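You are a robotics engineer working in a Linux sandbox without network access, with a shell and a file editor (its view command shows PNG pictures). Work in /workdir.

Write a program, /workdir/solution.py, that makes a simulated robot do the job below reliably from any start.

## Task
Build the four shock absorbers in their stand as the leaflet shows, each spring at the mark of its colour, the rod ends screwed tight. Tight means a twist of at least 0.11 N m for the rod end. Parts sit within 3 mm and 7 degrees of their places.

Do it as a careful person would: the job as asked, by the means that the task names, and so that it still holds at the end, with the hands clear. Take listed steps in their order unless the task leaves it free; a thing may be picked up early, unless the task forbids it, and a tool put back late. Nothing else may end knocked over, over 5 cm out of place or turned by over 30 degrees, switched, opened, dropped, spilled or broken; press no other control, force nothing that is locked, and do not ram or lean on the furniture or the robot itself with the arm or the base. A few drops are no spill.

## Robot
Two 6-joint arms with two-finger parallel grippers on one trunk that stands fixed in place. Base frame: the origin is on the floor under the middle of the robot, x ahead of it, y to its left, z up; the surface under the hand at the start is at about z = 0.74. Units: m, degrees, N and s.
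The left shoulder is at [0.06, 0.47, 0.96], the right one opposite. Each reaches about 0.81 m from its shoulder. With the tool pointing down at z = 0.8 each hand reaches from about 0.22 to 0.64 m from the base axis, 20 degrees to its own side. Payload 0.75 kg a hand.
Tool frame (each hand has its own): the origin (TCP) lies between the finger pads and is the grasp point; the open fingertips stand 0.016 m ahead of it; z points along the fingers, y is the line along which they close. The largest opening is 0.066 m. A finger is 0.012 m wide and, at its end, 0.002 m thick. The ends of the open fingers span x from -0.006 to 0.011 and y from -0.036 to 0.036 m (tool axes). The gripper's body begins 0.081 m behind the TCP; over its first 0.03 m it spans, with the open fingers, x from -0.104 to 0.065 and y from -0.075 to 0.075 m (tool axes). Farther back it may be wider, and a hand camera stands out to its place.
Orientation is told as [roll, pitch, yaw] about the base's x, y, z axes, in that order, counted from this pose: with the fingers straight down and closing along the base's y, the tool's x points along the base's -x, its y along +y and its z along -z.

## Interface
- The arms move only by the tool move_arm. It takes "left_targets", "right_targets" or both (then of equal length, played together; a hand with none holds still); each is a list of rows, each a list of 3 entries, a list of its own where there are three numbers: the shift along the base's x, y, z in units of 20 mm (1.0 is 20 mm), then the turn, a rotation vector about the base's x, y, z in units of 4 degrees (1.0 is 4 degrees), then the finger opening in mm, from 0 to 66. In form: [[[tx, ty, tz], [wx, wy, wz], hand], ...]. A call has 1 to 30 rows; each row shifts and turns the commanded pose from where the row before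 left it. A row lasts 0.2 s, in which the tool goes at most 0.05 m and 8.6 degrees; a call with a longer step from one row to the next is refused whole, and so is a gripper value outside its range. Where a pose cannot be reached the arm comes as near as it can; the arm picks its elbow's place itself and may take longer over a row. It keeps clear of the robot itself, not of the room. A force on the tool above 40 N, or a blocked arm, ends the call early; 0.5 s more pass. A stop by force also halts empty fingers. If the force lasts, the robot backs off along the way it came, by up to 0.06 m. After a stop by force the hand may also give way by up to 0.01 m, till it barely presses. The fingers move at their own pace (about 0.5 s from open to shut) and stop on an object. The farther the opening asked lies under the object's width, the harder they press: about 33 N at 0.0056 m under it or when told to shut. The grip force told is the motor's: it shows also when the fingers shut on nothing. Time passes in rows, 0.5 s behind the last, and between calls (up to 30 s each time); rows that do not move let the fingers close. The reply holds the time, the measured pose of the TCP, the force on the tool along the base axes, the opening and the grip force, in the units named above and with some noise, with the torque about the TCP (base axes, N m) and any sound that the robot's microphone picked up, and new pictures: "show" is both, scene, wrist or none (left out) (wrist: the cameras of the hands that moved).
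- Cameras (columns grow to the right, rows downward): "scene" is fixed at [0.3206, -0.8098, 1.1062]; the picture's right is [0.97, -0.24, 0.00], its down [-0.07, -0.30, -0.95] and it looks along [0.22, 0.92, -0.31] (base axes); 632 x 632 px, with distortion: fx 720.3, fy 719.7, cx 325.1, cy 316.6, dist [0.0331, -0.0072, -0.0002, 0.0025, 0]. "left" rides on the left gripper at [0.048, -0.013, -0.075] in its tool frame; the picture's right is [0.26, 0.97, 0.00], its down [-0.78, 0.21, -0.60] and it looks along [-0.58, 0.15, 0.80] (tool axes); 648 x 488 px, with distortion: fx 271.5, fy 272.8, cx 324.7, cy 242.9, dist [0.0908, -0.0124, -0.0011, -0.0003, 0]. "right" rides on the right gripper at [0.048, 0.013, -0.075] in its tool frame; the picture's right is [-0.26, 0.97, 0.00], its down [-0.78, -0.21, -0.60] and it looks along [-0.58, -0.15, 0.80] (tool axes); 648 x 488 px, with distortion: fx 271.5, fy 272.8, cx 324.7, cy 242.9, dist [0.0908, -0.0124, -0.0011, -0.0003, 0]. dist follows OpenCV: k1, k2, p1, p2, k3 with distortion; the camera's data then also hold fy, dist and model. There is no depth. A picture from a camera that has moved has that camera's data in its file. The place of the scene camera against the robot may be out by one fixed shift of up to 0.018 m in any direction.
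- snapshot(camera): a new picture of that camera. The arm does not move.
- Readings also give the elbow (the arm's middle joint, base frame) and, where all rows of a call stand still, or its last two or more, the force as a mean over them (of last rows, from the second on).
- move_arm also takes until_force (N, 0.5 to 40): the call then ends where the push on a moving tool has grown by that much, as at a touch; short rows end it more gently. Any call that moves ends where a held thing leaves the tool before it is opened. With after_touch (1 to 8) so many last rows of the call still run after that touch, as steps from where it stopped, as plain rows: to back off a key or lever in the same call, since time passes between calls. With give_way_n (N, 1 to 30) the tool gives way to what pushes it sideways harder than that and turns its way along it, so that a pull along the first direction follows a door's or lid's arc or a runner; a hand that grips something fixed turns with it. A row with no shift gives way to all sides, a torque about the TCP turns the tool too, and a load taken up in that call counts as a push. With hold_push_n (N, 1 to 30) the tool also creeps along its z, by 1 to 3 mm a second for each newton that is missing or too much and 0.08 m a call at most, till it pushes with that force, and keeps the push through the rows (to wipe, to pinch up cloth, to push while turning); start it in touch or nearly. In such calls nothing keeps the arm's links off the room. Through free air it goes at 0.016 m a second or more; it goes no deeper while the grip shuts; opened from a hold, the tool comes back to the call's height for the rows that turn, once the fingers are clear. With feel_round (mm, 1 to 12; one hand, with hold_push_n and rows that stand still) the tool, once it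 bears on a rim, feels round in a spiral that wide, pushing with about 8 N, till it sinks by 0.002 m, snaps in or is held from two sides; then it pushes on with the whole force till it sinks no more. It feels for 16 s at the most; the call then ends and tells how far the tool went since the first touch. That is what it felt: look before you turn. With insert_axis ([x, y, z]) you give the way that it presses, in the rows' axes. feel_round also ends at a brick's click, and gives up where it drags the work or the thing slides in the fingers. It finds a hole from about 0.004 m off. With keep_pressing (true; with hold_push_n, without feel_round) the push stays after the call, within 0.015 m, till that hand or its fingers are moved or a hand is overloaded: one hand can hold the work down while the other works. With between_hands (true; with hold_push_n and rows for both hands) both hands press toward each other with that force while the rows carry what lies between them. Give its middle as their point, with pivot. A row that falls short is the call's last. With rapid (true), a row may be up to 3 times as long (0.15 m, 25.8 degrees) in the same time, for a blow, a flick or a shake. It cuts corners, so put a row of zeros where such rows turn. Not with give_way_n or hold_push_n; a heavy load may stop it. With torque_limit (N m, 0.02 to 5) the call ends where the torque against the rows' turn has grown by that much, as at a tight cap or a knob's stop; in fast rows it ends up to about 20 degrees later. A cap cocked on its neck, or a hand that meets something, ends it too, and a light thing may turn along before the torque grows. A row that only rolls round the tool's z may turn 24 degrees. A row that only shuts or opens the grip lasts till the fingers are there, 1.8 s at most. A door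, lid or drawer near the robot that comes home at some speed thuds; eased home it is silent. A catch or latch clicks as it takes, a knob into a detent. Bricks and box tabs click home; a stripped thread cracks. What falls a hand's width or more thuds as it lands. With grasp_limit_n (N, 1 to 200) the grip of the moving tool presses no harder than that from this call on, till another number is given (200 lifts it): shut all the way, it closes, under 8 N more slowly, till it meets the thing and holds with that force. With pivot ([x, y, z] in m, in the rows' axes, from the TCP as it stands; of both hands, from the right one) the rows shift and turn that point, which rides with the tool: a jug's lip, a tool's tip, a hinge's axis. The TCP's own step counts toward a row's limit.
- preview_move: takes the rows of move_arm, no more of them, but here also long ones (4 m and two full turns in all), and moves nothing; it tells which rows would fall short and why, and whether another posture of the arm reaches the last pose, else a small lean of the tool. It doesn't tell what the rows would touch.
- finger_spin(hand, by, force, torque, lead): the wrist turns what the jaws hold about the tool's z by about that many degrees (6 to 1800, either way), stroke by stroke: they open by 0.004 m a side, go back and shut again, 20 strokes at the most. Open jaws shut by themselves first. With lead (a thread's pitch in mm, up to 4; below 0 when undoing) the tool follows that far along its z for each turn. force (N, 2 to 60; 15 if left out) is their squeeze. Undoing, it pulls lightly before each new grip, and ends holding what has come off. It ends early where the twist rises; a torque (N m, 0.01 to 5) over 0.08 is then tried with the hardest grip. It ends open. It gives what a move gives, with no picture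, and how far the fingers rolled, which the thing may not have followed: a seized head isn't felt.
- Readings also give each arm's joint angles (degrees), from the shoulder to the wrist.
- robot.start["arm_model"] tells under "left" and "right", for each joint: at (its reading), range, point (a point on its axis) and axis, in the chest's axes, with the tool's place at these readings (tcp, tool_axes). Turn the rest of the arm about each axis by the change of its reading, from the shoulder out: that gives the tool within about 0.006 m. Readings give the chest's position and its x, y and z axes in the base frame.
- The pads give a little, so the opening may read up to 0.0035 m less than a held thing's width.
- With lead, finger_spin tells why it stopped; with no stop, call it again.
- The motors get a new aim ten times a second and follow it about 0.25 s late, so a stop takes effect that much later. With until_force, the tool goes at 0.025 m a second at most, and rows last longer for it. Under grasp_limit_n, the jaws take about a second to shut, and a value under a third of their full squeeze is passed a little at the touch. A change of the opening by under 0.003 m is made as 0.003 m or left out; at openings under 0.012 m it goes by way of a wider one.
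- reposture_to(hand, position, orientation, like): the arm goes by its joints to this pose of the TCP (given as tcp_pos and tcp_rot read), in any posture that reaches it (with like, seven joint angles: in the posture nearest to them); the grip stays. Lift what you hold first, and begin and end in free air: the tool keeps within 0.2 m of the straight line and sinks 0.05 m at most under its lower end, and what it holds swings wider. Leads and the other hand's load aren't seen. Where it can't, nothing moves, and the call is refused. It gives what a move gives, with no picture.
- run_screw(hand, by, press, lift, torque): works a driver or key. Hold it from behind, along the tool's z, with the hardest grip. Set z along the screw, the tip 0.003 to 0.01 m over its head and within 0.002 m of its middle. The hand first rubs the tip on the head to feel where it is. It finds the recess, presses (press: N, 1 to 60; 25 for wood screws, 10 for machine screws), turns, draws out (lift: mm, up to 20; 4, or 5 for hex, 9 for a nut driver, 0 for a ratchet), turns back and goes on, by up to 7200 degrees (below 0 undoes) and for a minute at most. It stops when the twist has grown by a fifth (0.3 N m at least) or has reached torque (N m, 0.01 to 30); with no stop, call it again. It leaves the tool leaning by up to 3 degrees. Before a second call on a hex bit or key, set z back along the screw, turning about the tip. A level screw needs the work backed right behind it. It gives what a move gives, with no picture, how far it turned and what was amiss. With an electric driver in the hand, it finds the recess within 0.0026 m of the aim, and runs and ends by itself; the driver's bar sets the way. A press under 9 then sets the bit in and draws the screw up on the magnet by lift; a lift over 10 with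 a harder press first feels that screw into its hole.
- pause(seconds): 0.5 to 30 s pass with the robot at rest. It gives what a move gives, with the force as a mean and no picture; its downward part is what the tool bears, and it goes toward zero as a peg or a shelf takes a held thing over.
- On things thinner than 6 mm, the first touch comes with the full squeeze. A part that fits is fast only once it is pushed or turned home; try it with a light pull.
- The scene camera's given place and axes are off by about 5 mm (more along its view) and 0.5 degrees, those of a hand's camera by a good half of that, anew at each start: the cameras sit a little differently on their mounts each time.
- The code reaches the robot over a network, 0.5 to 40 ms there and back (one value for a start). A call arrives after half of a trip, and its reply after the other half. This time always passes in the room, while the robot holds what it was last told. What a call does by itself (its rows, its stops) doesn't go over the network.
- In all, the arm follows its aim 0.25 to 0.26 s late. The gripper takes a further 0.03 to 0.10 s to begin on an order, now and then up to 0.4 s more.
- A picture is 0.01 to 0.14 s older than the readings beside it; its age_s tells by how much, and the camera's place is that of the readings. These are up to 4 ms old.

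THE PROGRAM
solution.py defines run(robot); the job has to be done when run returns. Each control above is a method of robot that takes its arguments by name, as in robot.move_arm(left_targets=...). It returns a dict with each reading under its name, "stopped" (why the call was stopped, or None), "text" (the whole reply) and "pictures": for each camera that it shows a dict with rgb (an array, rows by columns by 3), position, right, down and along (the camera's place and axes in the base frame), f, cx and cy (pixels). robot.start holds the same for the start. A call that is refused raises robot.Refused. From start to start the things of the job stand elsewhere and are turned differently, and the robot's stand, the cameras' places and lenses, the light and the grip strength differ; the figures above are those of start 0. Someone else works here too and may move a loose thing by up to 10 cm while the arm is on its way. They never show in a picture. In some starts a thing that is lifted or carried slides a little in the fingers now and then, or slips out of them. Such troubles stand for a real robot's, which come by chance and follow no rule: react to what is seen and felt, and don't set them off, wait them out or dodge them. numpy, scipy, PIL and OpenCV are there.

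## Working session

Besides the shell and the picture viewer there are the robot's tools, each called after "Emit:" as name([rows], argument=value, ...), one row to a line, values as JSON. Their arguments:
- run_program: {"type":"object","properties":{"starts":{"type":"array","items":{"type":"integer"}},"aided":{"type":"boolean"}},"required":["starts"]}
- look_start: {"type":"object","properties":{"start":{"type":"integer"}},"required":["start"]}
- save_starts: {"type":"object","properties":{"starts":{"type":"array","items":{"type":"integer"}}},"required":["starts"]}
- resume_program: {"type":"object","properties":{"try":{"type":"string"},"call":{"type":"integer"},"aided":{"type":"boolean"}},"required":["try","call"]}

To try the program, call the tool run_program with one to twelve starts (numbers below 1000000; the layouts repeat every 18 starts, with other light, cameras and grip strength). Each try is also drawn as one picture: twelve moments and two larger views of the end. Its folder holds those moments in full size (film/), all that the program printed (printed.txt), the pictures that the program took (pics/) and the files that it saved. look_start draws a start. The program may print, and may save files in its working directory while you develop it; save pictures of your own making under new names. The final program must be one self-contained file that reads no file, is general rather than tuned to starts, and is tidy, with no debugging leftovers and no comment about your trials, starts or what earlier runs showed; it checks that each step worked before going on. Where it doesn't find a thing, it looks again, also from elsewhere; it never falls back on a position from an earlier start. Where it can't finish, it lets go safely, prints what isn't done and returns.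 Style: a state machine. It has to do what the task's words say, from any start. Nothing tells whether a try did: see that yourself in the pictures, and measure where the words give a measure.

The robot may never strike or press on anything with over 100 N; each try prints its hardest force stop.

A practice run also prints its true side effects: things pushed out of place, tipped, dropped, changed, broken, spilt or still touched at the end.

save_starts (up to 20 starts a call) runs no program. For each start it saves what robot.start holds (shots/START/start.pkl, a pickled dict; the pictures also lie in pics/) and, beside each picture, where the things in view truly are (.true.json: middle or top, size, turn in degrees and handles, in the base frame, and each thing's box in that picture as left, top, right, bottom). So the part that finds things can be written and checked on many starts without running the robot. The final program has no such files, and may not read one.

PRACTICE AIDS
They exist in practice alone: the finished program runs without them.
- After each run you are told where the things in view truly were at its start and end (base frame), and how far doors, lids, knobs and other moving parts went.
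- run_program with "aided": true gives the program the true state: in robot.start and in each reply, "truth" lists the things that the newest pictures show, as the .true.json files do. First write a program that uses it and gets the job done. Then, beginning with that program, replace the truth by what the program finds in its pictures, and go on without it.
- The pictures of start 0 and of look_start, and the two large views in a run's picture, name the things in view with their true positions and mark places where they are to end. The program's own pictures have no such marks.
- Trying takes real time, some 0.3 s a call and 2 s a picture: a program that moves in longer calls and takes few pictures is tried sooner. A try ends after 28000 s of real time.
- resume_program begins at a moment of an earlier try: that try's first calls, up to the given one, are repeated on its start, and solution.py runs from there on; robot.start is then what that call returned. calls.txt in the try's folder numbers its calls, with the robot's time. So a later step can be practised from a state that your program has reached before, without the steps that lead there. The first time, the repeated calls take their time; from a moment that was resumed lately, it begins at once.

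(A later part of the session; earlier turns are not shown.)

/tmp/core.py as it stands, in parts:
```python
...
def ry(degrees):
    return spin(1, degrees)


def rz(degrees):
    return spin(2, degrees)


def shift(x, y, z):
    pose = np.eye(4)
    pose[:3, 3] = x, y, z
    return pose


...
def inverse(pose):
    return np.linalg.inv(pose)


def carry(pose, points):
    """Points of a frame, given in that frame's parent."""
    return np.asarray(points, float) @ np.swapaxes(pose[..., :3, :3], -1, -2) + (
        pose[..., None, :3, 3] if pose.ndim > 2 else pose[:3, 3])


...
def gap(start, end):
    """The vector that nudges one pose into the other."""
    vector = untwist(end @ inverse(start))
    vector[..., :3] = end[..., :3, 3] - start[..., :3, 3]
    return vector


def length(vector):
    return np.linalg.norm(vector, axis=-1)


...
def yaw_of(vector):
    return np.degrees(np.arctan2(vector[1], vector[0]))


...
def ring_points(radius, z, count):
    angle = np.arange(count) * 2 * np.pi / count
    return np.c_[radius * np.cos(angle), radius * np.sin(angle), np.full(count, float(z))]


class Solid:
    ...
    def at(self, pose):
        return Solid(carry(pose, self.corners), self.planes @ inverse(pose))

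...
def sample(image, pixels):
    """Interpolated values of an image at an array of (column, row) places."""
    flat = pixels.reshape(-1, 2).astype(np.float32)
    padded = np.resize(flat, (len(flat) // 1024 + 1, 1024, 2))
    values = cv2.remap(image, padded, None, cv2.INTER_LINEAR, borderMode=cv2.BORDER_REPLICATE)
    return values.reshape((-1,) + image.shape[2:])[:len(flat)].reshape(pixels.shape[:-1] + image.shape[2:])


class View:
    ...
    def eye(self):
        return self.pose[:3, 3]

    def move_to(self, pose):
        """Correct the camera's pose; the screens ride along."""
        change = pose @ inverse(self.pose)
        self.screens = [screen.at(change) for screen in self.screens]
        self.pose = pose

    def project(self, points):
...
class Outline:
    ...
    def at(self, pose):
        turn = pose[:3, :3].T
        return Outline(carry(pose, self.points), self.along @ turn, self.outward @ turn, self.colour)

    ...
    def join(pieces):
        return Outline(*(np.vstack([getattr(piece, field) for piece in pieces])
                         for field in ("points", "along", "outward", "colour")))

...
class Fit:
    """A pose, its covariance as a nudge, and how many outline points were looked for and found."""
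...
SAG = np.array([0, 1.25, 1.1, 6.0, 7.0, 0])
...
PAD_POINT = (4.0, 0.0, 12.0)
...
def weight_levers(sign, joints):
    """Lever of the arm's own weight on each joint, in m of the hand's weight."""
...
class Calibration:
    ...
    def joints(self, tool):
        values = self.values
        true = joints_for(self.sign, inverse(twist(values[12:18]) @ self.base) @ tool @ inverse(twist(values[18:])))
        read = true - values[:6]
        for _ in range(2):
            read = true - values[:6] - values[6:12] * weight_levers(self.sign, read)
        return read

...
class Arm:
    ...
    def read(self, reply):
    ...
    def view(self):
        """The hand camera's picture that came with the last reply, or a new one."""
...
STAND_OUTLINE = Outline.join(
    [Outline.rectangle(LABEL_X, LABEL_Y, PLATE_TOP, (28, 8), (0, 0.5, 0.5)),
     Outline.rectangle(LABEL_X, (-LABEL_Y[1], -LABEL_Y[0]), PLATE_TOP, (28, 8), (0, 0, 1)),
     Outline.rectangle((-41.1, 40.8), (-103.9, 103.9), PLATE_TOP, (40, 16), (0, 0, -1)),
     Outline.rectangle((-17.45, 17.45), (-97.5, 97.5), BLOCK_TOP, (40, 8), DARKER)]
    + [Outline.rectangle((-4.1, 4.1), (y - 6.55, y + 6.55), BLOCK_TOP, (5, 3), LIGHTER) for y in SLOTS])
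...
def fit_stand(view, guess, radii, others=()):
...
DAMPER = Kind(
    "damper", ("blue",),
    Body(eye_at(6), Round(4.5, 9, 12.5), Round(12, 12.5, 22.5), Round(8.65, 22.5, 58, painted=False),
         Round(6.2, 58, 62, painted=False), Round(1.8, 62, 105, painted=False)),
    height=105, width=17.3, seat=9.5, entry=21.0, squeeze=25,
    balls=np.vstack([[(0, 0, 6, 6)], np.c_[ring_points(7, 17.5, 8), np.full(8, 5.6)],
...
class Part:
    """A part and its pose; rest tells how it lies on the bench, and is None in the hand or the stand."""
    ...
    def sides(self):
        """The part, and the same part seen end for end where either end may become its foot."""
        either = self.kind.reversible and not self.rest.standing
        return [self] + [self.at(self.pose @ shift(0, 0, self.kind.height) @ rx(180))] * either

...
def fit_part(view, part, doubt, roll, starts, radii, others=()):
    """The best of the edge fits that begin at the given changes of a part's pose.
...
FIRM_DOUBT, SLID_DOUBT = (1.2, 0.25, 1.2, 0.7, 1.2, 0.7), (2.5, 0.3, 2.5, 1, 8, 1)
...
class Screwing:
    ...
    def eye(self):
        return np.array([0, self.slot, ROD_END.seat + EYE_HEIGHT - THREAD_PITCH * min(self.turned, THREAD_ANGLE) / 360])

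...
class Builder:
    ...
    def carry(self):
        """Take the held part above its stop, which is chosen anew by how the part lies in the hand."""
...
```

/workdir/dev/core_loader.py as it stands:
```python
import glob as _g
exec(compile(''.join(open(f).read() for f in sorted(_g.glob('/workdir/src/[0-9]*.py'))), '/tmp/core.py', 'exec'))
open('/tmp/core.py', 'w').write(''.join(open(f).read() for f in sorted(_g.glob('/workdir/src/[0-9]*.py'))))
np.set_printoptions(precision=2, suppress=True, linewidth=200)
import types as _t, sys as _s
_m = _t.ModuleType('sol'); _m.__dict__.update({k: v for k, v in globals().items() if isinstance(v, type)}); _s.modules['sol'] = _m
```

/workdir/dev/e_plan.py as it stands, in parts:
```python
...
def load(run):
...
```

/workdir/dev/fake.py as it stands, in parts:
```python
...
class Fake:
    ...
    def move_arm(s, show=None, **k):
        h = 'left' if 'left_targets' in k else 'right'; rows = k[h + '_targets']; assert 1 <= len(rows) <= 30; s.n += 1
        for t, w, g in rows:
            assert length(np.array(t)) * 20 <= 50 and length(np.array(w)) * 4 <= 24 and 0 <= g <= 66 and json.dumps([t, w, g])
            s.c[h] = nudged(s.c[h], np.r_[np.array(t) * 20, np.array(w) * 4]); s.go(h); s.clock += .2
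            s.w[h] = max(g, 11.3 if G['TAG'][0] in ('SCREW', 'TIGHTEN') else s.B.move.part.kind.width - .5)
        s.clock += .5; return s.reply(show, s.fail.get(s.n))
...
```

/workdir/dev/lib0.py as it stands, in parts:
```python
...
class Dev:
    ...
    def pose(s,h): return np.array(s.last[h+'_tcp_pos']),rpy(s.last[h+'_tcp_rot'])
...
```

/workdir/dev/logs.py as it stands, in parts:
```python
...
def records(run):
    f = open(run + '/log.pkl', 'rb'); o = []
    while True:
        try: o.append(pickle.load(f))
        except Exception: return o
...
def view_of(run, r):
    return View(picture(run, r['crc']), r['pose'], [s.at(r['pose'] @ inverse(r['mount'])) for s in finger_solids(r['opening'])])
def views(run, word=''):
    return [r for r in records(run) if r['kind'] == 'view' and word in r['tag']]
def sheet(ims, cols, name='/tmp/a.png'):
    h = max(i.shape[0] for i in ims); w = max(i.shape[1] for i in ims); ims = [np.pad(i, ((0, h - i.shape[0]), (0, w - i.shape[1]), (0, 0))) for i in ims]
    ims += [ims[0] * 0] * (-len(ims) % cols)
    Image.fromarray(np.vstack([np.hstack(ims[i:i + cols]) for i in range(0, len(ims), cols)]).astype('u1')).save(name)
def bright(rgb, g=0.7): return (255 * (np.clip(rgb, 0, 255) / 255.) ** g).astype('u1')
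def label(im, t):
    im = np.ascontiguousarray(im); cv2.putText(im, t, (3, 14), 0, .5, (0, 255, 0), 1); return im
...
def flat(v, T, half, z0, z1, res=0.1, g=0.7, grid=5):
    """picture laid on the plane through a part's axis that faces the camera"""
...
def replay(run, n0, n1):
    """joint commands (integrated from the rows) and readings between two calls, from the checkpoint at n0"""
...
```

```bash
cd /workdir && export OMP_NUM_THREADS=1 OPENBLAS_NUM_THREADS=1 && cat src/45_shapes.py src/20_vision.py; cat dev/harness.py dev/common.py
```

```text
# ---------------------------------------------------------------- shapes of parts

EDGE_COLOURS = {"dark": LIGHTER, "blue": (0.8, 0, -0.5), "red": (-0.6, 1, 0), "yellow": (-0.35, -0.35, 1.1)}


def fill(canvas, corners, tone):
    cv2.fillConvexPoly(canvas, cv2.convexHull(np.int32(corners * 16)), tone, cv2.LINE_8, 4)


def circle_outline(radius, z, count, colour):
    points = ring_points(radius, z, count)
    radial = ring_points(1, 0, count)
    return Outline(points, np.cross(UP, radial), radial, colour)


class Round:
    """A round piece along the z axis of its own pose: painted or bare steel, bored, or with a brass ring."""

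    def __init__(self, radius, low, high, pose=np.eye(4), bore=0.0, ring=0.0, painted=True, open_face=None):
        self.radius, self.ends, self.pose, self.bore, self.ring = radius, (low, high), pose, bore, ring
        self.painted, self.open_face, self.backward = painted, open_face, inverse(pose)
        self.middle = carry(pose, (0, 0, (low + high) / 2))
        self.rims = carry(pose, np.vstack([ring_points(r, z, 20) for r in (radius, bore or ring) for z in self.ends]))

    def draw(self, canvas, cells, eye):
        rims = cells(self.rims).astype(np.float32).reshape(4, -1, 2)
        layer = np.zeros(canvas.shape, np.uint8)
        fill(layer, rims[:2].reshape(-1, 2), 1)
        if self.bore:
            area, hole = cv2.intersectConvexConvex(cv2.convexHull(rims[2]), cv2.convexHull(rims[3]))
            if area > 4:
                fill(layer, hole[:, 0] * 0.9 + hole[:, 0].mean(0) * 0.1, 0)
        canvas[layer > 0] = self.painted
        if self.ring:
            fill(canvas, rims[2 + int(carry(self.backward, eye)[2] > 0)], 0)

    def blocks(self, eye, points):
        """Which lines of sight meet the piece, before the points or behind them."""
        origin = carry(self.backward, eye)
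        ways = carry(self.backward, points) - origin
        span = np.sort((np.array(self.ends)[:, None] - origin[2]) / (ways[:, 2] + 1e-9), 0)
        nearest = np.clip(-(ways[:, :2] @ origin[:2]) / (ways[:, :2] ** 2).sum(1), *span)
        radii = length(origin[:2] + np.vstack([span, nearest])[..., None] * ways[:, :2])
        return (radii[2] < self.radius) & (radii.max(0) >= self.bore)

    def edges(self, eye, colour):
        """Edges that may lie on the silhouette, and edges on the face that is toward the eye."""
        eye = carry(self.backward, eye)
        colour = colour if self.painted else ANY
        count = int(self.radius * 4) + 8
        rims = [circle_outline(self.radius, z, count, colour) for z in self.ends]
        outer = rims + [circle_outline(self.bore, z, int(self.bore * 3) + 4, colour) for z in self.ends if self.bore > 3]
        if length(eye[:2]) > self.radius + 1:
            spread = np.degrees(np.arccos(self.radius / length(eye[:2])))
            for side in (-spread, spread):
                foot = carry(rz(side), unit(eye * [1, 1, 0])) * self.radius
                outer.append(Outline.line(foot + UP * self.ends[0], foot + UP * self.ends[1],
                                          int((self.ends[1] - self.ends[0]) / 1.6), unit(foot), colour))
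        inner, near = [], int(eye[2] > np.mean(self.ends))
        if abs(unit(eye - UP * self.ends[near])[2]) > 0.3:
            if self.ring:
                inner.append(circle_outline(self.ring, self.ends[near], 16, (-1, -0.5, 0)))
            if self.open_face == near:
                crease = circle_outline(self.radius, self.ends[near], count, (0, 0, -1))
                inner += [crease[(unit(eye - crease.points) * crease.outward).sum(1) > 0.2],
                          circle_outline(self.bore, self.ends[near], 16, (0, 0, 1))]
        return Outline.join(outer).at(self.pose), [outline.at(self.pose) for outline in inner]


class Body:
    """A shape made of round pieces."""
    faintest = 0.8

    def __init__(self, *pieces):
        self.pieces = pieces
        painted = np.vstack([piece.rims for piece in pieces if piece.painted])
        self.middle = (painted.min(0) + painted.max(0)) / 2
        self.reach = length(painted - self.middle).max()

    def draw(self, canvas, cells, eye):
        for piece in sorted(self.pieces, key=lambda piece: -length(piece.middle - eye)):
            piece.draw(canvas, cells, eye)

    @staticmethod
    def soften(image):
        return cv2.GaussianBlur(image, (0, 0), 0.8)

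    def outline(self, eye, colour):
        outer, inner = zip(*(piece.edges(eye, colour) for piece in self.pieces))
        outer = Outline.join(outer)
        across = unit(np.cross(outer.along, outer.points - eye))
        free = [~np.any([piece.blocks(eye, outer.points + side * across) for piece in self.pieces], 0)
                for side in (0.15, -0.15)]
        outer.outward = across * np.where(free[0], 1, -1)[:, None]
        return Outline.join([outer[free[0] != free[1]]] + sum(inner, []))


class Coil:
    """A helix whose end turns are wound close."""
    faintest = 0.4

    def __init__(self, radius, height, wire, turns, closed):
        angle = np.linspace(0, turns, 60 * turns + 1)
        z = wire / 2 + np.interp(angle, [0, closed, turns - closed, turns],
                                 [0, closed * wire, height - wire - closed * wire, height - wire])
        self.line = np.c_[radius * np.cos(2 * np.pi * angle), radius * np.sin(2 * np.pi * angle), z]
        self.wire, self.middle = wire, np.array([0, 0, height / 2])
        self.reach = length(self.line - self.middle).max()

    def draw(self, canvas, cells, eye):
        cv2.polylines(canvas, [np.int32(cells(self.line[::3]) * 16)], False, 1.0, 1, cv2.LINE_8, 4)

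    @staticmethod
    def soften(image):
        return np.minimum(2.5 * cv2.GaussianBlur(image, (0, 0), 2.0), 1)

    def outline(self, eye, colour):
        """The edges of the wire that have no other turn right beside them."""
        points, along = self.line[::2], unit(np.gradient(self.line, axis=0))[::2]
        across = unit(np.cross(along, points - eye))
        both = Outline.join([Outline(points + side * across * self.wire / 2, along, side * across, colour)
                             for side in (1, -1)])
        wire = self.line - eye
        ways = unit(both.points + 0.7 * both.outward - eye)
        return both[((wire ** 2).sum(1) - (ways @ wire.T) ** 2).min(1) > (self.wire / 2 + 0.45) ** 2]

# ---------------------------------------------------------------- pictures

def sample(image, pixels):
    """Interpolated values of an image at an array of (column, row) places."""
    flat = pixels.reshape(-1, 2).astype(np.float32)
    padded = np.resize(flat, (len(flat) // 1024 + 1, 1024, 2))
    values = cv2.remap(image, padded, None, cv2.INTER_LINEAR, borderMode=cv2.BORDER_REPLICATE)
    return values.reshape((-1,) + image.shape[2:])[:len(flat)].reshape(pixels.shape[:-1] + image.shape[2:])


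class View:
    """A picture, the pose of its camera, and the bodies known to be in the way."""

    def __init__(self, picture, pose, screens=()):
        self.rgb = np.asarray(picture["rgb"])[..., :3].astype(np.float32)
        self.focal = np.array([picture["f"], picture.get("fy", picture["f"])])
        self.centre = np.array([picture["cx"], picture["cy"]])
        self.lens = np.array(picture.get("dist", [0, 0, 0, 0, 0]), float)
        self.pose = pose
        self.screens = list(screens)
        self.sighted = False

    @property
    def eye(self):
        return self.pose[:3, 3]

    def move_to(self, pose):
        """Correct the camera's pose; the screens ride along."""
        change = pose @ inverse(self.pose)
        self.screens = [screen.at(change) for screen in self.screens]
        self.pose = pose

    def project(self, points):
        local = (points - self.eye) @ self.pose[:3, :3]
        depth = np.maximum(local[..., 2], 1e-3)
        x, y = np.clip(local[..., 0] / depth, -2, 2), np.clip(local[..., 1] / depth, -2, 2)
        k1, k2, p1, p2, k3 = self.lens
        r2 = np.minimum(x * x + y * y, 3.0)
        scale = 1 + r2 * (k1 + r2 * (k2 + r2 * k3))
        u = x * scale + 2 * p1 * x * y + p2 * (r2 + 2 * x * x)
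        v = y * scale + 2 * p2 * x * y + p1 * (r2 + 2 * y * y)
        return np.stack([u, v], -1) * self.focal + self.centre

    def rays(self, pixels):
        matrix = np.array([[self.focal[0], 0, self.centre[0]], [0, self.focal[1], self.centre[1]], [0, 0, 1]])
        flat = cv2.undistortPointsIter(np.array(pixels, float).reshape(-1, 1, 2), matrix, self.lens, None, None,
                                       (cv2.TERM_CRITERIA_COUNT, 20, 0)).reshape(-1, 2)
        return np.c_[flat, np.ones(len(flat))] @ self.pose[:3, :3].T

    def on_level(self, pixels, z):
        rays = self.rays(pixels)
        return self.eye + rays * (z - self.eye[2]) / np.minimum(rays[:, 2:], -1e-3)

    def shows(self, points, others=(), margin=1.0):
        """Which points lie in the picture with nothing known in front of them."""
        pixels = self.project(points)
        seen = ((pixels > 3) & (pixels < np.array(self.rgb.shape[1::-1]) - 4)).all(-1)
        for solid, room in [(solid, 0.7) for solid in self.screens] + [(solid, margin) for solid in others]:
            seen[seen] = ~solid.hides(self.eye, points[seen], room)
        return seen


class Outline:
    """Points on a body's edges, with the edge's direction, its outer side, and the change of colour across it.

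    The colour is a weighting of red, green and blue that rises outward; all zeros stands for any change.
    """

    def __init__(self, points, along, outward, colour):
        self.points, self.along, self.outward, self.colour = (
            np.array(np.broadcast_to(np.asarray(a, float), np.shape(points))) for a in (points, along, outward, colour))

    def __getitem__(self, keep):
        return Outline(self.points[keep], self.along[keep], self.outward[keep], self.colour[keep])

    def __len__(self):
        return len(self.points)

    def at(self, pose):
        turn = pose[:3, :3].T
        return Outline(carry(pose, self.points), self.along @ turn, self.outward @ turn, self.colour)

    @staticmethod
    def join(pieces):
        return Outline(*(np.vstack([getattr(piece, field) for piece in pieces])
                         for field in ("points", "along", "outward", "colour")))

    @staticmethod
    def line(start, end, count, outward, colour):
        start, end = np.array(start, float), np.array(end, float)
        return Outline(np.linspace(start, end, count + 2)[1:-1], unit(end - start), outward, colour)

    @staticmethod
    def rectangle(xs, ys, z, counts, colour):
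        return Outline.join(
            [Outline.line((x, ys[0], z), (x, ys[1], z), counts[0], (side, 0, 0), colour) for x, side in zip(xs, (-1, 1))]
            + [Outline.line((xs[0], y, z), (xs[1], y, z), counts[1], (0, side, 0), colour) for y, side in zip(ys, (-1, 1))])

    def traced(self, view):
        """Pixels, and unit vectors along and across the edge in the picture."""
        pixels = view.project(self.points)
        along = unit(view.project(self.points + 0.1 * self.along) - pixels)
        across = along[:, ::-1] * [1, -1]
        side = ((view.project(self.points + 0.1 * self.outward) - pixels) * across).sum(1)
        return pixels, along, across * np.where(side < 0, -1, 1)[:, None]


ANY = np.zeros(3)
LIGHTER = np.full(3, 0.5)
DARKER = -LIGHTER
EDGE_STEP = 0.5


def edge_profiles(view, outline, radius):
    """Strength of the expected edge at offsets across each outline point."""
    pixels, along, across = outline.traced(view)
    offsets = np.arange(-radius - 1.5, radius + 1.51, EDGE_STEP)
    places = pixels[:, None] + across[:, None] * offsets[:, None]
    profile = sum(sample(view.rgb, places + k * along[:, None]) for k in (-1, 0, 1)) / 3
    change = profile[:, 2:] - profile[:, :-2]
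    signed = (change * outline.colour[:, None]).sum(2)
    strength = np.where(outline.colour.any(1)[:, None], signed, length(change))
    return pixels, across, offsets[1:-1], strength


def find_edges(view, outline, radius, weakest=4.0):
    """The edge nearest each outline point: where it is, the way across it, and whether there is one."""
    pixels, across, offsets, strength = edge_profiles(view, outline, radius)
    before, here, after = strength[:, :-2], strength[:, 1:-1], strength[:, 2:]
    peaks = np.where((here >= before) & (here >= after) & (here > weakest), np.sqrt(abs(here)), 0)
    rows = np.arange(len(pixels))
    best = np.argmax(peaks * np.exp(-0.5 * (offsets[1:-1] / radius) ** 2), 1)
    a, b, c = before[rows, best], here[rows, best], after[rows, best]
    offset = offsets[1:-1][best] + EDGE_STEP * np.clip((a - c) / (2 * (a - 2 * b + c) - 1e-9), -1, 1)
    return pixels + across * offset[:, None], across, peaks[rows, best] > 0


def edge_slopes(view, points, across, pivot):
    """Pixels across the edge for each mm and degree by which the body is nudged."""
    pixels = view.project(points)
    slope = np.stack([((view.project(points + 0.01 * e) - pixels) * across).sum(1) / 0.01 for e in np.eye(3)], 1)
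    return np.hstack([slope, np.radians(np.cross(points - pivot, slope))])


class Fit:
    """A pose, its covariance as a nudge, and how many outline points were looked for and found."""

    def __init__(self, pose, spread, sought=0, found=0):
        self.pose, self.sought, self.found = pose, sought, found
        self.spread = np.diag(np.square(spread)) if np.ndim(spread) == 1 else spread

    @property
    def share(self):
        return self.found / max(self.sought, 1)

    def merit(self):
        return self.found * self.share


EDGE_NOISE = 0.7
TURN_DAMPING = np.diag([0, 0, 0, 0.06, 0.06, 0.06, 0])


def fit_outline(view, outline_at, guess, radii, weakest=4.0, swell=0.01):
    """Pull a pose onto the picture's edges, in ever narrower searches; outline_at gives the visible outline.

    Blur may move all edges outward or inward alike, by about swell pixels.
    """
    prior = np.diag(np.full(7, swell ** -2.0))
    prior[:6, :6] = np.linalg.inv(guess.spread)
    pose, growth, weight, miss, outline = guess.pose, 0.0, prior, np.zeros(0), ()
    for radius in radii:
        outline = outline_at(pose)
        if len(outline) < 6:
            return Fit(guess.pose, guess.spread)
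        targets, across, present = find_edges(view, outline, radius, weakest)
        own = carry(inverse(pose), outline.points[present])
        targets, across = targets[present], across[present]
        for scale in (radius / 2, radius / 3, radius / 4, radius / 4):
            points = carry(pose, own)
            miss = ((targets - view.project(points)) * across).sum(1) - growth
            slopes = np.c_[edge_slopes(view, points, across, pose[:3, 3]), np.ones(len(points))]
            trust = 1 / (1 + (miss / scale) ** 2) / max(EDGE_NOISE, scale) ** 2
            weight = prior + slopes.T @ (slopes * trust[:, None])
            pull = slopes.T @ (miss * trust) + prior @ np.r_[gap(pose, guess.pose), -growth]
            step = np.linalg.solve(weight + TURN_DAMPING, pull)
            pose, growth = nudged(pose, step[:6]), growth + step[6]
    close = max(0.8, 0.45 * view.focal[0] / length(pose[:3, 3] - view.eye))
    return Fit(pose, np.linalg.inv(weight)[:6, :6], len(outline), int((abs(miss) < close).sum()))




# ================= development harness (not part of the final program)
import pickle, sys, types, zlib, os, time, traceback
np.set_printoptions(precision=2, suppress=True, linewidth=200)
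def _register():
    m = types.ModuleType('sol'); sys.modules['sol'] = m
    for k, v in list(globals().items()):
        if isinstance(v, (type, types.FunctionType)) and getattr(v, '__module__', '') in (globals().get('__name__', 'builtins'), 'sol', 'builtins') and k[0] != '_':
            try: v.__module__ = 'sol'
            except TypeError: continue
            setattr(m, k, v)
def _slim(rep):
    o = {k: v for k, v in rep.items() if k != 'pictures'}
    o['pictures'] = {h: dict({k: v for k, v in p.items() if k != 'rgb'}, crc=zlib.crc32(np.ascontiguousarray(p['rgb']).tobytes())) for h, p in (rep.get('pictures') or {}).items()}
    return o
class Spy:
    def __init__(s, robot):
        s._r = robot; s.start = robot.start; s.Refused = robot.Refused; s.n = 0; s.last = robot.start; s.f = open('log.pkl', 'wb'); s.truth = robot.start.get('truth')
        s.note('call', name='start', args={}, rep=_slim(robot.start))
    def note(s, kind, **d):
        pickle.dump(dict(d, kind=kind, n=s.n), s.f); s.f.flush()
    def __getattr__(s, name):
        if name.startswith('__'): raise AttributeError(name)
        def f(**k):
            rep = getattr(s._r, name)(**k); s.n += 1
            if 'clock' in rep: s.last = rep
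            if rep.get('truth') is not None: s.truth = rep['truth']
            s.note('call', name=name, args=k, rep=_slim(rep)); return rep
        return f
class _P(pickle.Pickler):
    def persistent_id(s, o):
        if isinstance(o, Spy): return 'robot'
        if isinstance(o, dict) and 'pictures' in o and 'stopped' in o: return 'reply'
        if isinstance(o, View): return 'view'
        if isinstance(o, Kind): return 'kind:' + o.name
        if isinstance(o, State): return 'state:' + o.name
        if isinstance(o, Rest): return [ 'rest:%d:%d' % (i, k.rests.index(o)) for i, k in enumerate(KINDS) if o in k.rests][0]
def checkpoint(spy, state, tag=''):
    os.makedirs('ck', exist_ok=True)
    with open('ck/%04d.pkl' % spy.n, 'wb') as f: _P(f).dump(state)
def restore(spy, path):
    class U(pickle.Unpickler):
        def persistent_load(s, i):
            if i.startswith('kind:'): return [k for k in globals().values() if isinstance(k, Kind) and k.name == i[5:]][0]
            if i.startswith('state:'): return State[i[6:]]
            if i.startswith('rest:'): return KINDS[int(i.split(':')[1])].rests[int(i.split(':')[2])]
            return {'robot': spy, 'reply': spy.start if spy else None, 'view': None}[i]
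    if spy: spy.n = int(os.path.basename(path)[:4])
    return U(open(path, 'rb')).load()
_view = Arm.view
def _logged_view(arm):
    v = _view(arm); pic = arm.reply['pictures'][arm.name]
    arm.robot.note('view', tag=TAG[0], hand=arm.name, pose=v.pose, tool=arm.tool, joints=arm.joints, mount=arm.mount, opening=arm.opening, crc=zlib.crc32(np.ascontiguousarray(pic['rgb']).tobytes()), truth=arm.reply.get('truth'))
    return v
Arm.view = _logged_view
TAG = ['']
NAMES = {'shock damper': DAMPER, 'preload collar': COLLAR, 'coil spring': SPRING, 'spring cup': CUP, 'rod end': ROD_END}
def stand_of(truth):
    d = min([t['centre'] for t in truth if 'damper' in t['name']], key=lambda c: c[1]); return np.array([d[0] * 1000 - 2.6, d[1] * 1000 - 135, 749])
def true_part(S, t):
    k = NAMES[t['name']]; c = np.array(t['centre']) * 1000 - S
    T = shift(*c) @ rz(t['yaw'] + 90) @ (ry(t['tilt']) if t['tilt'] > 30 else np.eye(4)) @ shift(0, 0, -k.height / 2)
    if t['tilt'] < 30: T[2, 3] = t['foot_top_z'][0] * 1000 - S[2]
    return Part(k, k.paints[0], T)
def plain(p): return (p.kind.name, p.paint, p.pose, p.kind.rests.index(p.rest) if p.rest in p.kind.rests else None)
```

```bash
cd /workdir && export OMP_NUM_THREADS=1 OPENBLAS_NUM_THREADS=1 && cat > /tmp/eyes.py <<'E'
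exec(open('/workdir/dev/logs.py').read())
import re
out=[]
for run in sorted(glob.glob('runs/038_start*')):
    R=records(run); S=[r for r in R if r['kind']=='stand'][0]['S']; lastv=None
    for r in R:
        if r['kind']=='view': lastv=r
        if r['kind']=='held' and r['part'][0]=='damper' and lastv['truth']:
            tool=lastv['tool']; T=tool@r['fit']; c=carry(T,(0,0,52.5))
            L=[t for t in lastv['truth'] if 'damper' in t['name']]
            if not L: continue
            t=min(L,key=lambda t:length(np.array(t['centre'])*1000-S-c))
            if length(np.array(t['centre'])*1000-S-c)>15: continue
            out.append(dict(run=run,n=r['n'],tag=lastv['tag'],view={k:v for k,v in lastv.items() if k!='truth'},prior=r['part'][2],fit=r['fit'],T=T,t=t,S=S))
pickle.dump(out,open('/tmp/eyes.pkl','wb')); print(len(out)); print(out[1]['t'])
E
python /tmp/eyes.py
cat > /tmp/v2.py <<'E'
exec(open('/workdir/dev/logs.py').read())
out=pickle.load(open('/tmp/eyes.pkl','rb')); ims=[]; seen=set()
for o in out:
    if o['t']['tilt']>10: continue
    roll=(o['t']['yaw']+90-yaw_of(o['T'][:3,0])+90)%180-90
    key=(o['run'],round(roll/5))
    if key in seen: continue
    seen.add(key)
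    v=view_of(o['run'],o['view']); v.move_to(o['view']['mount']); P=o['fit']
    e=carry(inverse(P),v.eye)
    im=flat(v,P,13,-2,20,res=0.13,g=0.5,grid=100)
    ims.append((roll,label(im,'%s r%.0f v%.0f e%.0f'%(o['run'][14:],roll,(yaw_of(e)+90)%180-90,np.degrees(np.arctan2(e[2]-6,length(e[:2])))))))
ims.sort(key=lambda a:a[0]); sheet([i for r,i in ims],7)
E
python /tmp/v2.py
```

```text
274
{'name': 'shock damper', 'centre': [0.486, -0.06, 0.83], 'size': [0.024, 0.024, 0.105], 'yaw': -90.0, 'tilt': 1, 'foot_top_z': [0.778, 0.883]}
```

View /tmp/a.png

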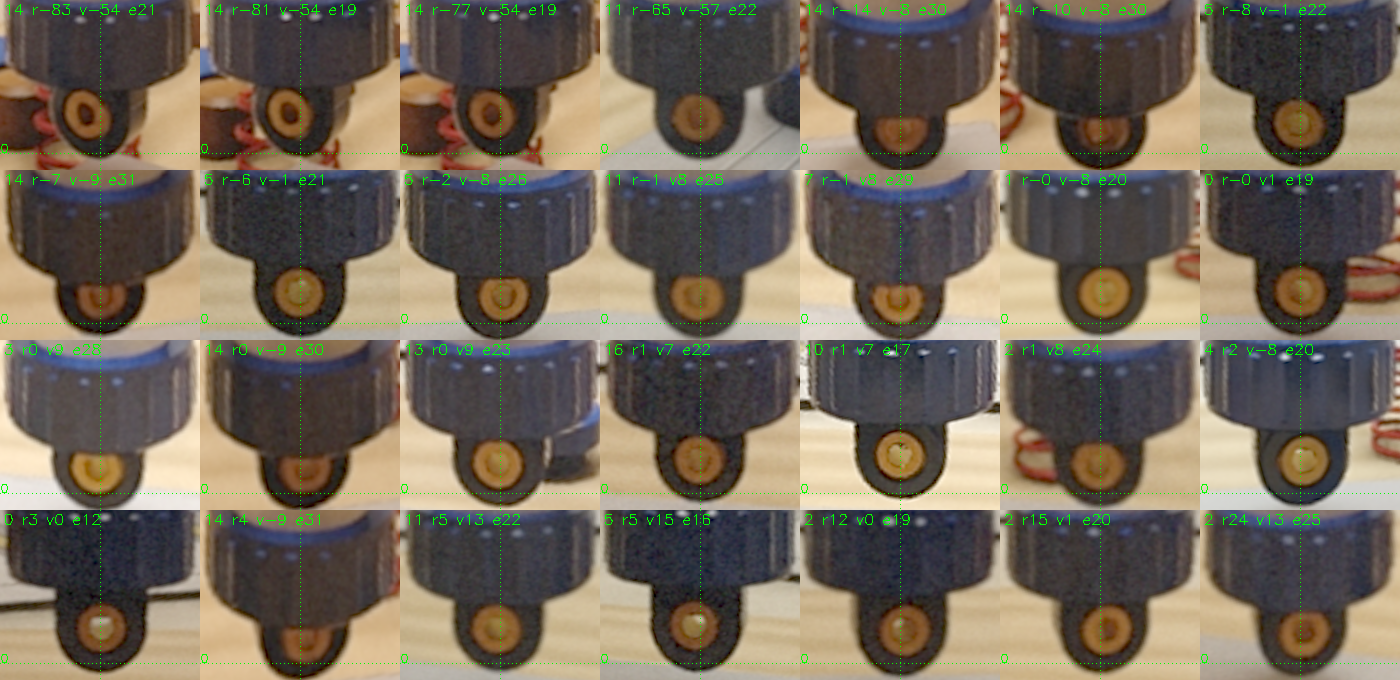

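```bash
cd /workdir && export OMP_NUM_THREADS=1 OPENBLAS_NUM_THREADS=1 && cat > /tmp/v3.py <<'E'
exec(open('/workdir/dev/logs.py').read())
out=pickle.load(open('/tmp/eyes.pkl','rb')); rows=[]; cnt=collections.Counter()
def brass_roll(view,pose,depth=3.5):
    rolls=np.arange(-90,90,1.0); eye=carry(inverse(pose),view.eye)
    face=pose@rz(yaw_of(eye)+rolls)@shift(depth,0,6)@ry(90)
    inner,outer=(np.vstack([ring_points(r,0,24) for r in rs]) for rs in ((2.4,3.0),(3.9,4.5)))
    red=np.log(view.rgb[...,0]+10)
    keep=lambda p:p[p[:,0]>-1.5]
    a,b=(sample(red,view.project(carry(face,keep(p)))).mean(1) for p in (inner,outer))
    s=a-b; i=np.argmax(s)
    return (yaw_of(eye)+rolls[i]+90)%180-90, s[i]
for o in out:
    if o['t']['tilt']>10: continue
    roll=(o['t']['yaw']+90-yaw_of(o['T'][:3,0])+90)%180-90
    key=(o['run'],round(roll/3)); cnt[key]+=1
    if cnt[key]>3: continue
    v=view_of(o['run'],o['view']); v.move_to(o['view']['mount']); P=o['fit']; part=Part(DAMPER,'blue',P)
    f=max((fit_part(v,part.at(P@rz(s)),FIRM_DOUBT,15,[np.eye(4)],(4,2.5,2,2)) for s in (0,30,-30,60,-60,90)),key=Fit.merit)
    est=(yaw_of((inverse(P)@f.pose)[:3,0])+90)%180-90
    b,s=brass_roll(v,P)
    rows.append((int(o['run'][14:]),roll,est,b,s))
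rows=np.array(rows)
for s in np.unique(rows[:,0]):
    r=rows[rows[:,0]==s]; print(int(s),' '.join('%.0f:%+.0f/%+.0f'%(x[1],(x[2]-x[1]+90)%180-90,(x[3]-x[1]+90)%180-90) for x in r), 'score %.2f'%r[:,4].min())
E
timeout 500 python /tmp/v3.py
```

```text
0 -0:+58/-0 1:+3/+2 0:+67/+1 2:+2/-2 2:+1/-3 2:+1/-1 score 0.98
1 -0:-5/-0 1:+14/+1 1:+4/-0 2:-73/-0 2:-7/-4 score 1.09
2 1:+3/+2 1:+1/-1 0:+3/+3 -2:+3/-0 24:-1/-4 25:-65/-2 25:+60/-2 26:-2/-3 15:+39/-1 14:-12/-1 13:+8/+0 13:-6/-1 13:+8/-1 score 1.07
3 0:+81/+3 0:+0/+1 1:+67/-1 score 1.08
4 2:-8/-4 1:+3/-3 2:+2/-4 1:-6/+3 score 1.06
5 -6:+8/+3 -6:+63/-1 -6:+4/-3 -8:+67/+3 -8:+5/+7 -8:+3/+1 -2:-63/-1 -1:+16/-3 -2:+1/-1 5:+28/-6 5:+30/-7 1:-4/-2 score 0.48
7 -1:+0/+2 -1:+1/+5 -1:+68/+5 score 0.83
10 1:-57/+2 1:+66/+6 -0:+2/-1 score 0.83
11 -1:+65/+3 -0:+1/-2 1:+1/-3 2:+1/-2 2:+1/-3 2:+1/-4 -65:+0/+2 -64:+3/+3 -64:-0/+1 -63:+1/+3 5:+15/-1 5:-60/-4 5:+69/-5 score 0.65
13 0:+71/+2 1:+2/-0 1:+24/-1 score 0.88
14 -10:-70/+12 -14:-62/+8 -14:+68/+14 -14:+11/+14 -17:-62/-0 -17:-60/+2 -17:+68/+3 -77:-87/+6 -77:-86/+4 -81:-0/+2 -82:-78/+6 -82:-28/-2 -83:-27/-1 -83:-28/-6 -7:-61/-1 -6:-72/-2 -7:-73/-0 -4:-64/+3 0:+63/+4 1:+14/+3 4:+0/+1 4:+1/+3 score 0.53
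16 1:-57/+2 1:+5/+1 -1:+4/+3 score 0.99
```

```bash
cd /workdir && export OMP_NUM_THREADS=1 OPENBLAS_NUM_THREADS=1 && cat > /tmp/v3.py <<'E'
exec(open('/workdir/dev/logs.py').read())
out=pickle.load(open('/tmp/eyes.pkl','rb')); rows=[]; cnt=collections.Counter()
def roll1(view,pose):
    eye=carry(inverse(pose),view.eye); facing=pose@rz(yaw_of(eye))
    red=view.rgb[...,0]
    def contrast(frames,arc,r,w=0.45):
        a,b=(sample(red,view.project(carry(frames,arc*(r+d)))).mean(-1) for d in (-w,w)); return a-b
    ring=ring_points(1,0,36)
    shifts=np.arange(-1,1.01,0.04); sides=ring[(ring[:,0]>-0.2)&(abs(ring[:,1])>0.6)]
    # silhouette
    best=None
    for r in np.arange(5.6,7.1,0.2):
        fr=facing@shift(0,shifts,6)@ry(90) if False else np.array([facing@shift(0,s,6)@ry(90) for s in shifts])
        l,rr=(-contrast(fr,sides[sg*sides[:,1]>0],r) for sg in (1,-1))
        sc=np.sqrt(np.maximum(l,0))+np.sqrt(np.maximum(rr,0))
        if best is None or sc.max()>best[0]: best=(sc.max(),shifts[np.argmax(sc)],r)
    rolls=np.arange(-80,80,1.0); res=[]
    for s in (0,best[1]):
        face=facing@shift(0,s,0)@rz(rolls)@shift(3.5,0,6)@ry(90); arc=ring[ring[:,0]>-0.3]
        c=contrast(face,arc,3.4); i=np.argmax(c); res.append((yaw_of(eye)+rolls[i]+90)%180-90)
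    return res[0],res[1],best[1],best[2],c[i]
for o in out:
    if o['t']['tilt']>10: continue
    roll=(o['t']['yaw']+90-yaw_of(o['T'][:3,0])+90)%180-90
    key=(o['run'],round(roll/3)); cnt[key]+=1
    if cnt[key]>4: continue
    v=view_of(o['run'],o['view']); v.move_to(o['view']['mount']); P=o['fit']
    rows.append((int(o['run'][14:]),roll,*roll1(v,P)))
rows=np.array(rows); w=lambda a:(a+90)%180-90
for s in np.unique(rows[:,0]):
    r=rows[rows[:,0]==s]; print(int(s),' '.join('%.0f:%+.0f/%+.0f'%(x[1],w(x[2]-x[1]),w(x[3]-x[1])) for x in r), 'score %.0f'%r[:,6].min(), 'r %.1f'%np.median(r[:,5]))
print([np.percentile(abs(w(rows[:,k]-rows[:,1])),[50,90,100]).round(1) for k in (2,3)])
E
timeout 500 python /tmp/v3.py
```

```text
0 -0:+4/-3 1:+3/+4 0:+6/+11 2:+1/-5 2:-1/-5 2:+0/+0 3:-0/-1 0:-2/+8 score 32 r 6.4
1 -0:+2/-3 1:+3/+8 1:-1/+4 2:-0/-5 2:-3/-5 score 56 r 6.4
2 1:+3/+8 1:-2/+2 0:+7/+8 -1:+2/+4 -2:-2/+2 24:+0/-4 25:+1/+0 25:+1/+0 25:+1/-0 26:+2/+1 15:+4/+1 14:+3/-2 13:+1/-1 13:-1/-4 13:+2/-0 12:+0/+1 score 38 r 6.4
3 0:+3/+7 0:-3/-1 1:-2/+7 1:+1/+8 score 31 r 6.4
4 2:-0/-7 1:-3/+8 2:-4/+5 1:+5/+3 score 46 r 6.4
5 -6:-2/+9 -6:+11/+13 -6:+4/+6 -7:-0/-0 -8:+7/+10 -8:+33/+35 -8:+8/+9 -9:+5/+8 -2:+1/-2 -1:-4/+2 -2:-8/-8 5:-9/-3 5:-11/-4 1:-0/-6 score 6 r 6.4
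7 -1:+4/+8 -1:+7/+11 -1:+15/+14 0:+4/+15 score 20 r 6.3
10 1:+16/+14 1:+8/+9 -0:-2/+13 0:-3/-3 score 26 r 6.4
11 -1:+3/+7 -0:-1/+6 1:-2/-4 1:-4/+0 2:-4/+1 2:-3/+3 2:-5/+3 2:-5/+2 -65:-5/+11 -64:+9/+12 -64:+11/+13 -63:+10/+11 -63:-5/+7 5:-8/-4 5:-6/-1 5:-7/-4 5:-9/-8 score 11 r 6.4
13 0:+1/-10 1:-4/-2 1:-3/+11 0:+19/+18 score 12 r 6.2
14 -10:+7/+4 -14:+9/+9 -14:+8/+8 -14:+9/+8 -14:+8/+8 -17:+2/+2 -17:+1/+2 -17:+2/+8 -17:+6/+13 -77:+20/+14 -77:+22/+16 -81:+22/-7 -82:+26/-9 -82:+18/+16 -82:+25/-15 -83:-2/-2 -83:-15/-2 -7:+7/+8 -6:+5/+6 -7:+4/+4 -4:+5/-7 0:+5/-8 1:+4/-9 4:+4/-3 4:+6/-1 score 11 r 6.6
16 1:+11/+11 1:+4/+8 -1:+4/+9 1:-5/-1 score 30 r 6.4
[array([ 4. , 12.1, 33. ]), array([ 6.1, 13.1, 35. ])]
```

```bash
cd /workdir && export OMP_NUM_THREADS=1 OPENBLAS_NUM_THREADS=1 && cat > /tmp/v1.py <<'E'
exec(open('/workdir/dev/logs.py').read())
run='runs/038_start14'
V=[r for r in views(run) if r['n'] in (55,72,73)]
ims=[]
for r in V[:2]:
    v=view_of(run,r); im=bright(v.rgb)
    o=STAND_OUTLINE
    for p in v.project(o.points): 
        if np.isfinite(p).all() and abs(p).max()<2000: cv2.circle(im,tuple(int(x) for x in p),1,(0,255,0),-1)
    ims.append(label(im,str(r['n'])))
    f=fit_stand(v,Fit(np.eye(4),[2,2,1.5,.6,.6,.6]),(6,4,2.5,2)); print(r['n'],f.found,f.sought,f.share,gap(np.eye(4),f.pose).round(1), v.eye.round(), (r['pose']@inverse(r['mount']))[:3,3].round())
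sheet(ims,2)
B,out=replay(run,55,63)
for r in records(run):
    if r['kind']=='call' and 55<r['n']<=68:
        rep=r['rep']; a=B.arms[0]; a.read(rep); print(r['n'],r['name'],len(r['args'].get('left_targets',[])),carry(a.tool,PAD_POINT).round(1),'w%.1f'%a.opening,np.round(rep['left_ft_force']),a.joints.round(1))
print(a.trim)
E
python /tmp/v1.py; cat runs/038_start*/trace.txt | grep "^  descend" | sed 's/.*\[//; s/\]//' | python -c "
import sys,numpy as np
E=np.array([l.split() for l in sys.stdin],float); print(len(E)); print(np.percentile(E,[0,1,5,25,50,75,95,99,100],axis=0).round(1))"
```

```text
55 134 165 0.8121212121212121 [ 0.6 -1.2  0.7  0.2  0.4 -0.1] [  2. 197. 148.] [  3. 183.  60.]
72 51 103 0.49514563106796117 [-0.5 -1.6 -0.2 -0.2  0.2  0.3] [-93. -60.  81.] [ -5. -72.  81.]
56 move_arm 3 [ -6.  178.9  41.7] w33.5 [-11.   5.   4.] [22.5 62.1 44.9 28.  97.8 16.6]
57 reposture_to 0 [ -5.8 178.9  41.5] w33.5 [-12.   6.   4.] [22.5 62.1 44.9 27.9 97.7 16.6]
58 move_arm 6 [ -7.7 180.7  38.5] w33.5 [-19.   8.   5.] [22.4 62.2 45.5 27.7 97.5 16.7]
59 move_arm 6 [ -6.8 181.6  37.2] w33.5 [-10.   4.   5.] [22.3 62.4 45.3 27.7 97.6 16.6]
60 move_arm 9 [ -7.1 181.4  15.2] w33.5 [-20.   9.   4.] [22.3 64.6 45.1 27.6 95.6 15.6]
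61 move_arm 1 [ -8.4 181.9  11.8] w33.3 [ 25. -10.  -4.] [22.3 64.8 45.6 27.8 95.2 15.3]
62 move_arm 1 [ -8.8 182.1  12.3] w19.5 [ 1. -1. -4.] [22.3 64.6 45.8 27.6 95.2 16.4]
63 move_arm 8 [-13.7 183.6  14.5] w22.3 [ 4. -2.  1.] [22.4 64.2 46.6 27.7 96.  17.5]
64 reposture_to 0 [-13.4 184.7  14.4] w20.3 [-6.  2. -1.] [22.3 64.4 46.4 27.5 96.2 17.6]
65 move_arm 12 [-20.5 186.6  16.5] w24.5 [ 5. -1. -0.] [22.4 64.1 47.2 27.6 97.5 19.1]
66 reposture_to 0 [-20.6 187.6  16.1] w20.3 [-1.  0. -2.] [22.4 64.  47.4 27.3 97.4 19.2]
67 move_arm 12 [-26.6 189.8  17.2] w27.4 [-8.  4.  2.] [22.4 63.6 48.6 27.5 98.1 20.4]
68 reposture_to 0 [-25.8 190.   16.2] w20.4 [17. -7. -4.] [22.4 63.7 48.5 27.4 97.9 20.4]
[[ 0.07 -0.04 -0.11  0.13 -0.16 -0.3 ]
 [ 0.02 -0.09 -0.    0.34 -0.09 -0.15]]
507
[[-4.3 -3.1 -4.7]
 [-2.5 -2.4 -2.5]
 [-1.6 -1.3 -1.6]
 [-0.7 -0.5 -0.8]
 [-0.2  0.  -0.2]
 [ 0.2  0.4  0.2]
 [ 1.   1.1  1.1]
 [ 1.7  1.4  3.1]
 [ 3.   1.9  4.5]]
```

View /tmp/a.png

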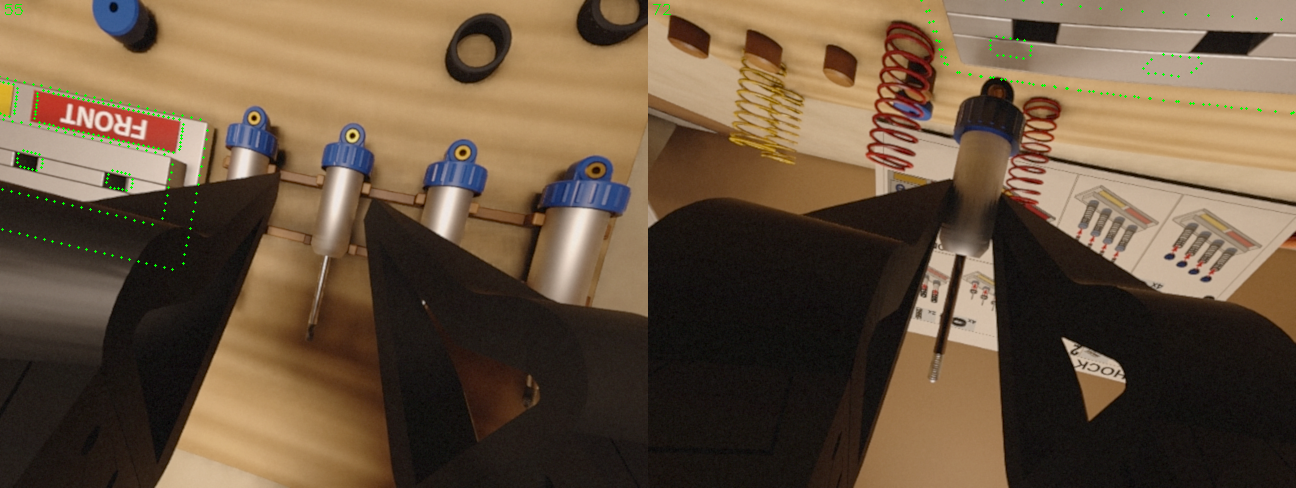

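```bash
cd /workdir && export OMP_NUM_THREADS=1 OPENBLAS_NUM_THREADS=1 && cat > /tmp/v1.py <<'E'
exec(open('/workdir/dev/logs.py').read())
run='runs/038_start14'
B,out=replay(run,55,63)
for o in out:
    a=o['arm']; print(o['n'],o['rows'],o['q'].round(2),(o['cmd']-o['q']+SAG*weight_levers(a.sign,o['q'])).round(2), o['rep']['text'][:0], o['rep']['clock'])
for r in records(run):
    if r['kind']=='call' and r['n'] in (60,61,62): print(r['args']); print(r['rep']['text'][:330])
E
python /tmp/v1.py
```

```text
56 3 [22.45 62.1  44.85 27.96 97.79 16.65] [ 0.12  0.72  0.16 -0.25 -0.53 -0.15]  153.8
58 6 [22.41 62.15 45.48 27.75 97.54 16.66] [ 0.14  0.85 -0.22 -0.19 -0.54 -0.39]  156.2
59 6 [22.31 62.38 45.26 27.65 97.57 16.64] [ 0.22  0.72 -0.01 -0.26 -0.66 -0.46]  157.9
60 9 [22.33 64.65 45.08 27.58 95.63 15.57] [ 0.2   0.75 -0.18 -0.29 -0.49 -0.24]  160.2
61 1 [22.26 64.78 45.62 27.76 95.2  15.29] [ 0.12 -0.2  -0.28 -0.25  0.09 -0.06]  161.0
62 1 [22.3  64.64 45.78 27.61 95.22 16.39] [ 0.09 -0.06 -0.44 -0.1   0.07 -1.16]  166.5
63 8 [22.36 64.24 46.58 27.66 96.03 17.49] [ 0.03 -4.18  0.25  0.24  2.03  0.08]  167.9
{'left_targets': [[[0.0021171157664809925, -0.0008403753065863384, -0.13456713504598383], [0.0011770557469163688, -0.00037196896900692323, 0.001947092707647495], 33.3], [[0.002088073234193644, -0.0008249449788721108, -0.13456282774689043], [0.001167945717863835, -0.00036757023834483563, 0.001913386750061689], 33.3], [[0.0020589821193112813, -0.0008098059401646651, -0.13455804197100746], [0.001158313281876472, -0.0003630812887798505, 0.0018796511142662163], 33.3], [[0.002029829201617872, -0.0007949533735498449, -0.1345527750426186], [0.0011481513980514811, -0.00035849850208987343, 0.0018458711721976722], 33.3], [[0.0020006010161523593, -0.0007803825299774303, -0.13454702391279624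], [0.0011374526105482063, -0.0003538182190331066, 0.0018120320225569325], 33.3], [[0.0019712837952226892, -0.000766088705358925, -0.13454078514193385], [0.0011262090196394348, -0.00034903672557254963, 0.001778118425793922], 33.3], [[0.0019418634082398966, -0.0007520672178529253, -0.13453405487970826], [0.0011144122498422447, -0.00034415023852854245, 0.001744114736551748], 33.3], [[0.0019123252987895967, -0.0007383133850140666, -0.1345268288423938], [0.0011020534150044895, -0.00033915489042765965, 0.0017100048330555096], 33.3], [[0, 0, 0], [0, 0, 0], 33.3]], 'give_way_n': 30}
clock: 160.2
left_tcp_pos: [0.4885, 0.1945, 0.7742]
left_tcp_rot: [-21.1, 31.3, -9.2]
left_ft_force: [-19.7, 8.8, 4.1]
left_moment: [-0.03, 0.15, 0.0]
left_grip_width: 0.0335
left_gripper_force: 0.0
left_joint angles: [22.3, 64.7, 0.0, 45.0, 27.6, 95.8, 15.6]
left_elbow: [0.334, 0.357, 1.034]
right_tcp_pos: [0.4271, -0.5363, 1.0
{'left_targets': [[[0.03275808801105882, 0.021907963734329884, 0.30587688294116333], [-0.09082785293730658, -0.041749661588079634, 0.020119464158591366], 33.3]], 'give_way_n': 30}
clock: 161.0
left_tcp_pos: [0.4873, 0.195, 0.7708]
left_tcp_rot: [-21.3, 31.5, -9.2]
left_ft_force: [24.8, -9.6, -3.9]
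left_moment: [0.25, 0.31, -0.22]
left_grip_width: 0.0333
left_gripper_force: 0.0
left_joint angles: [22.3, 64.7, 0.0, 45.7, 27.7, 95.2, 15.2]
left_elbow: [0.335, 0.358, 1.034]
right_tcp_pos: [0.4271, -0.5363, 1.
{'left_targets': [[[0, 0, 0], [0, 0, 0], 0.0]], 'grasp_limit_n': 25}
clock: 166.5
left_tcp_pos: [0.4869, 0.1953, 0.7712]
left_tcp_rot: [-20.5, 31.9, -8.0]
left_ft_force: [0.8, -1.3, -3.6]
left_mean force: [1.64, -1.09, -3.39]
left_moment: [-0.12, 0.04, 0.36]
left_grip_width: 0.0195
left_gripper_force: 22.4
left_joint angles: [22.3, 64.6, 0.0, 45.8, 27.6, 95.3, 16.3]
left_elbow: [0.334, 0.3569, 1.
```

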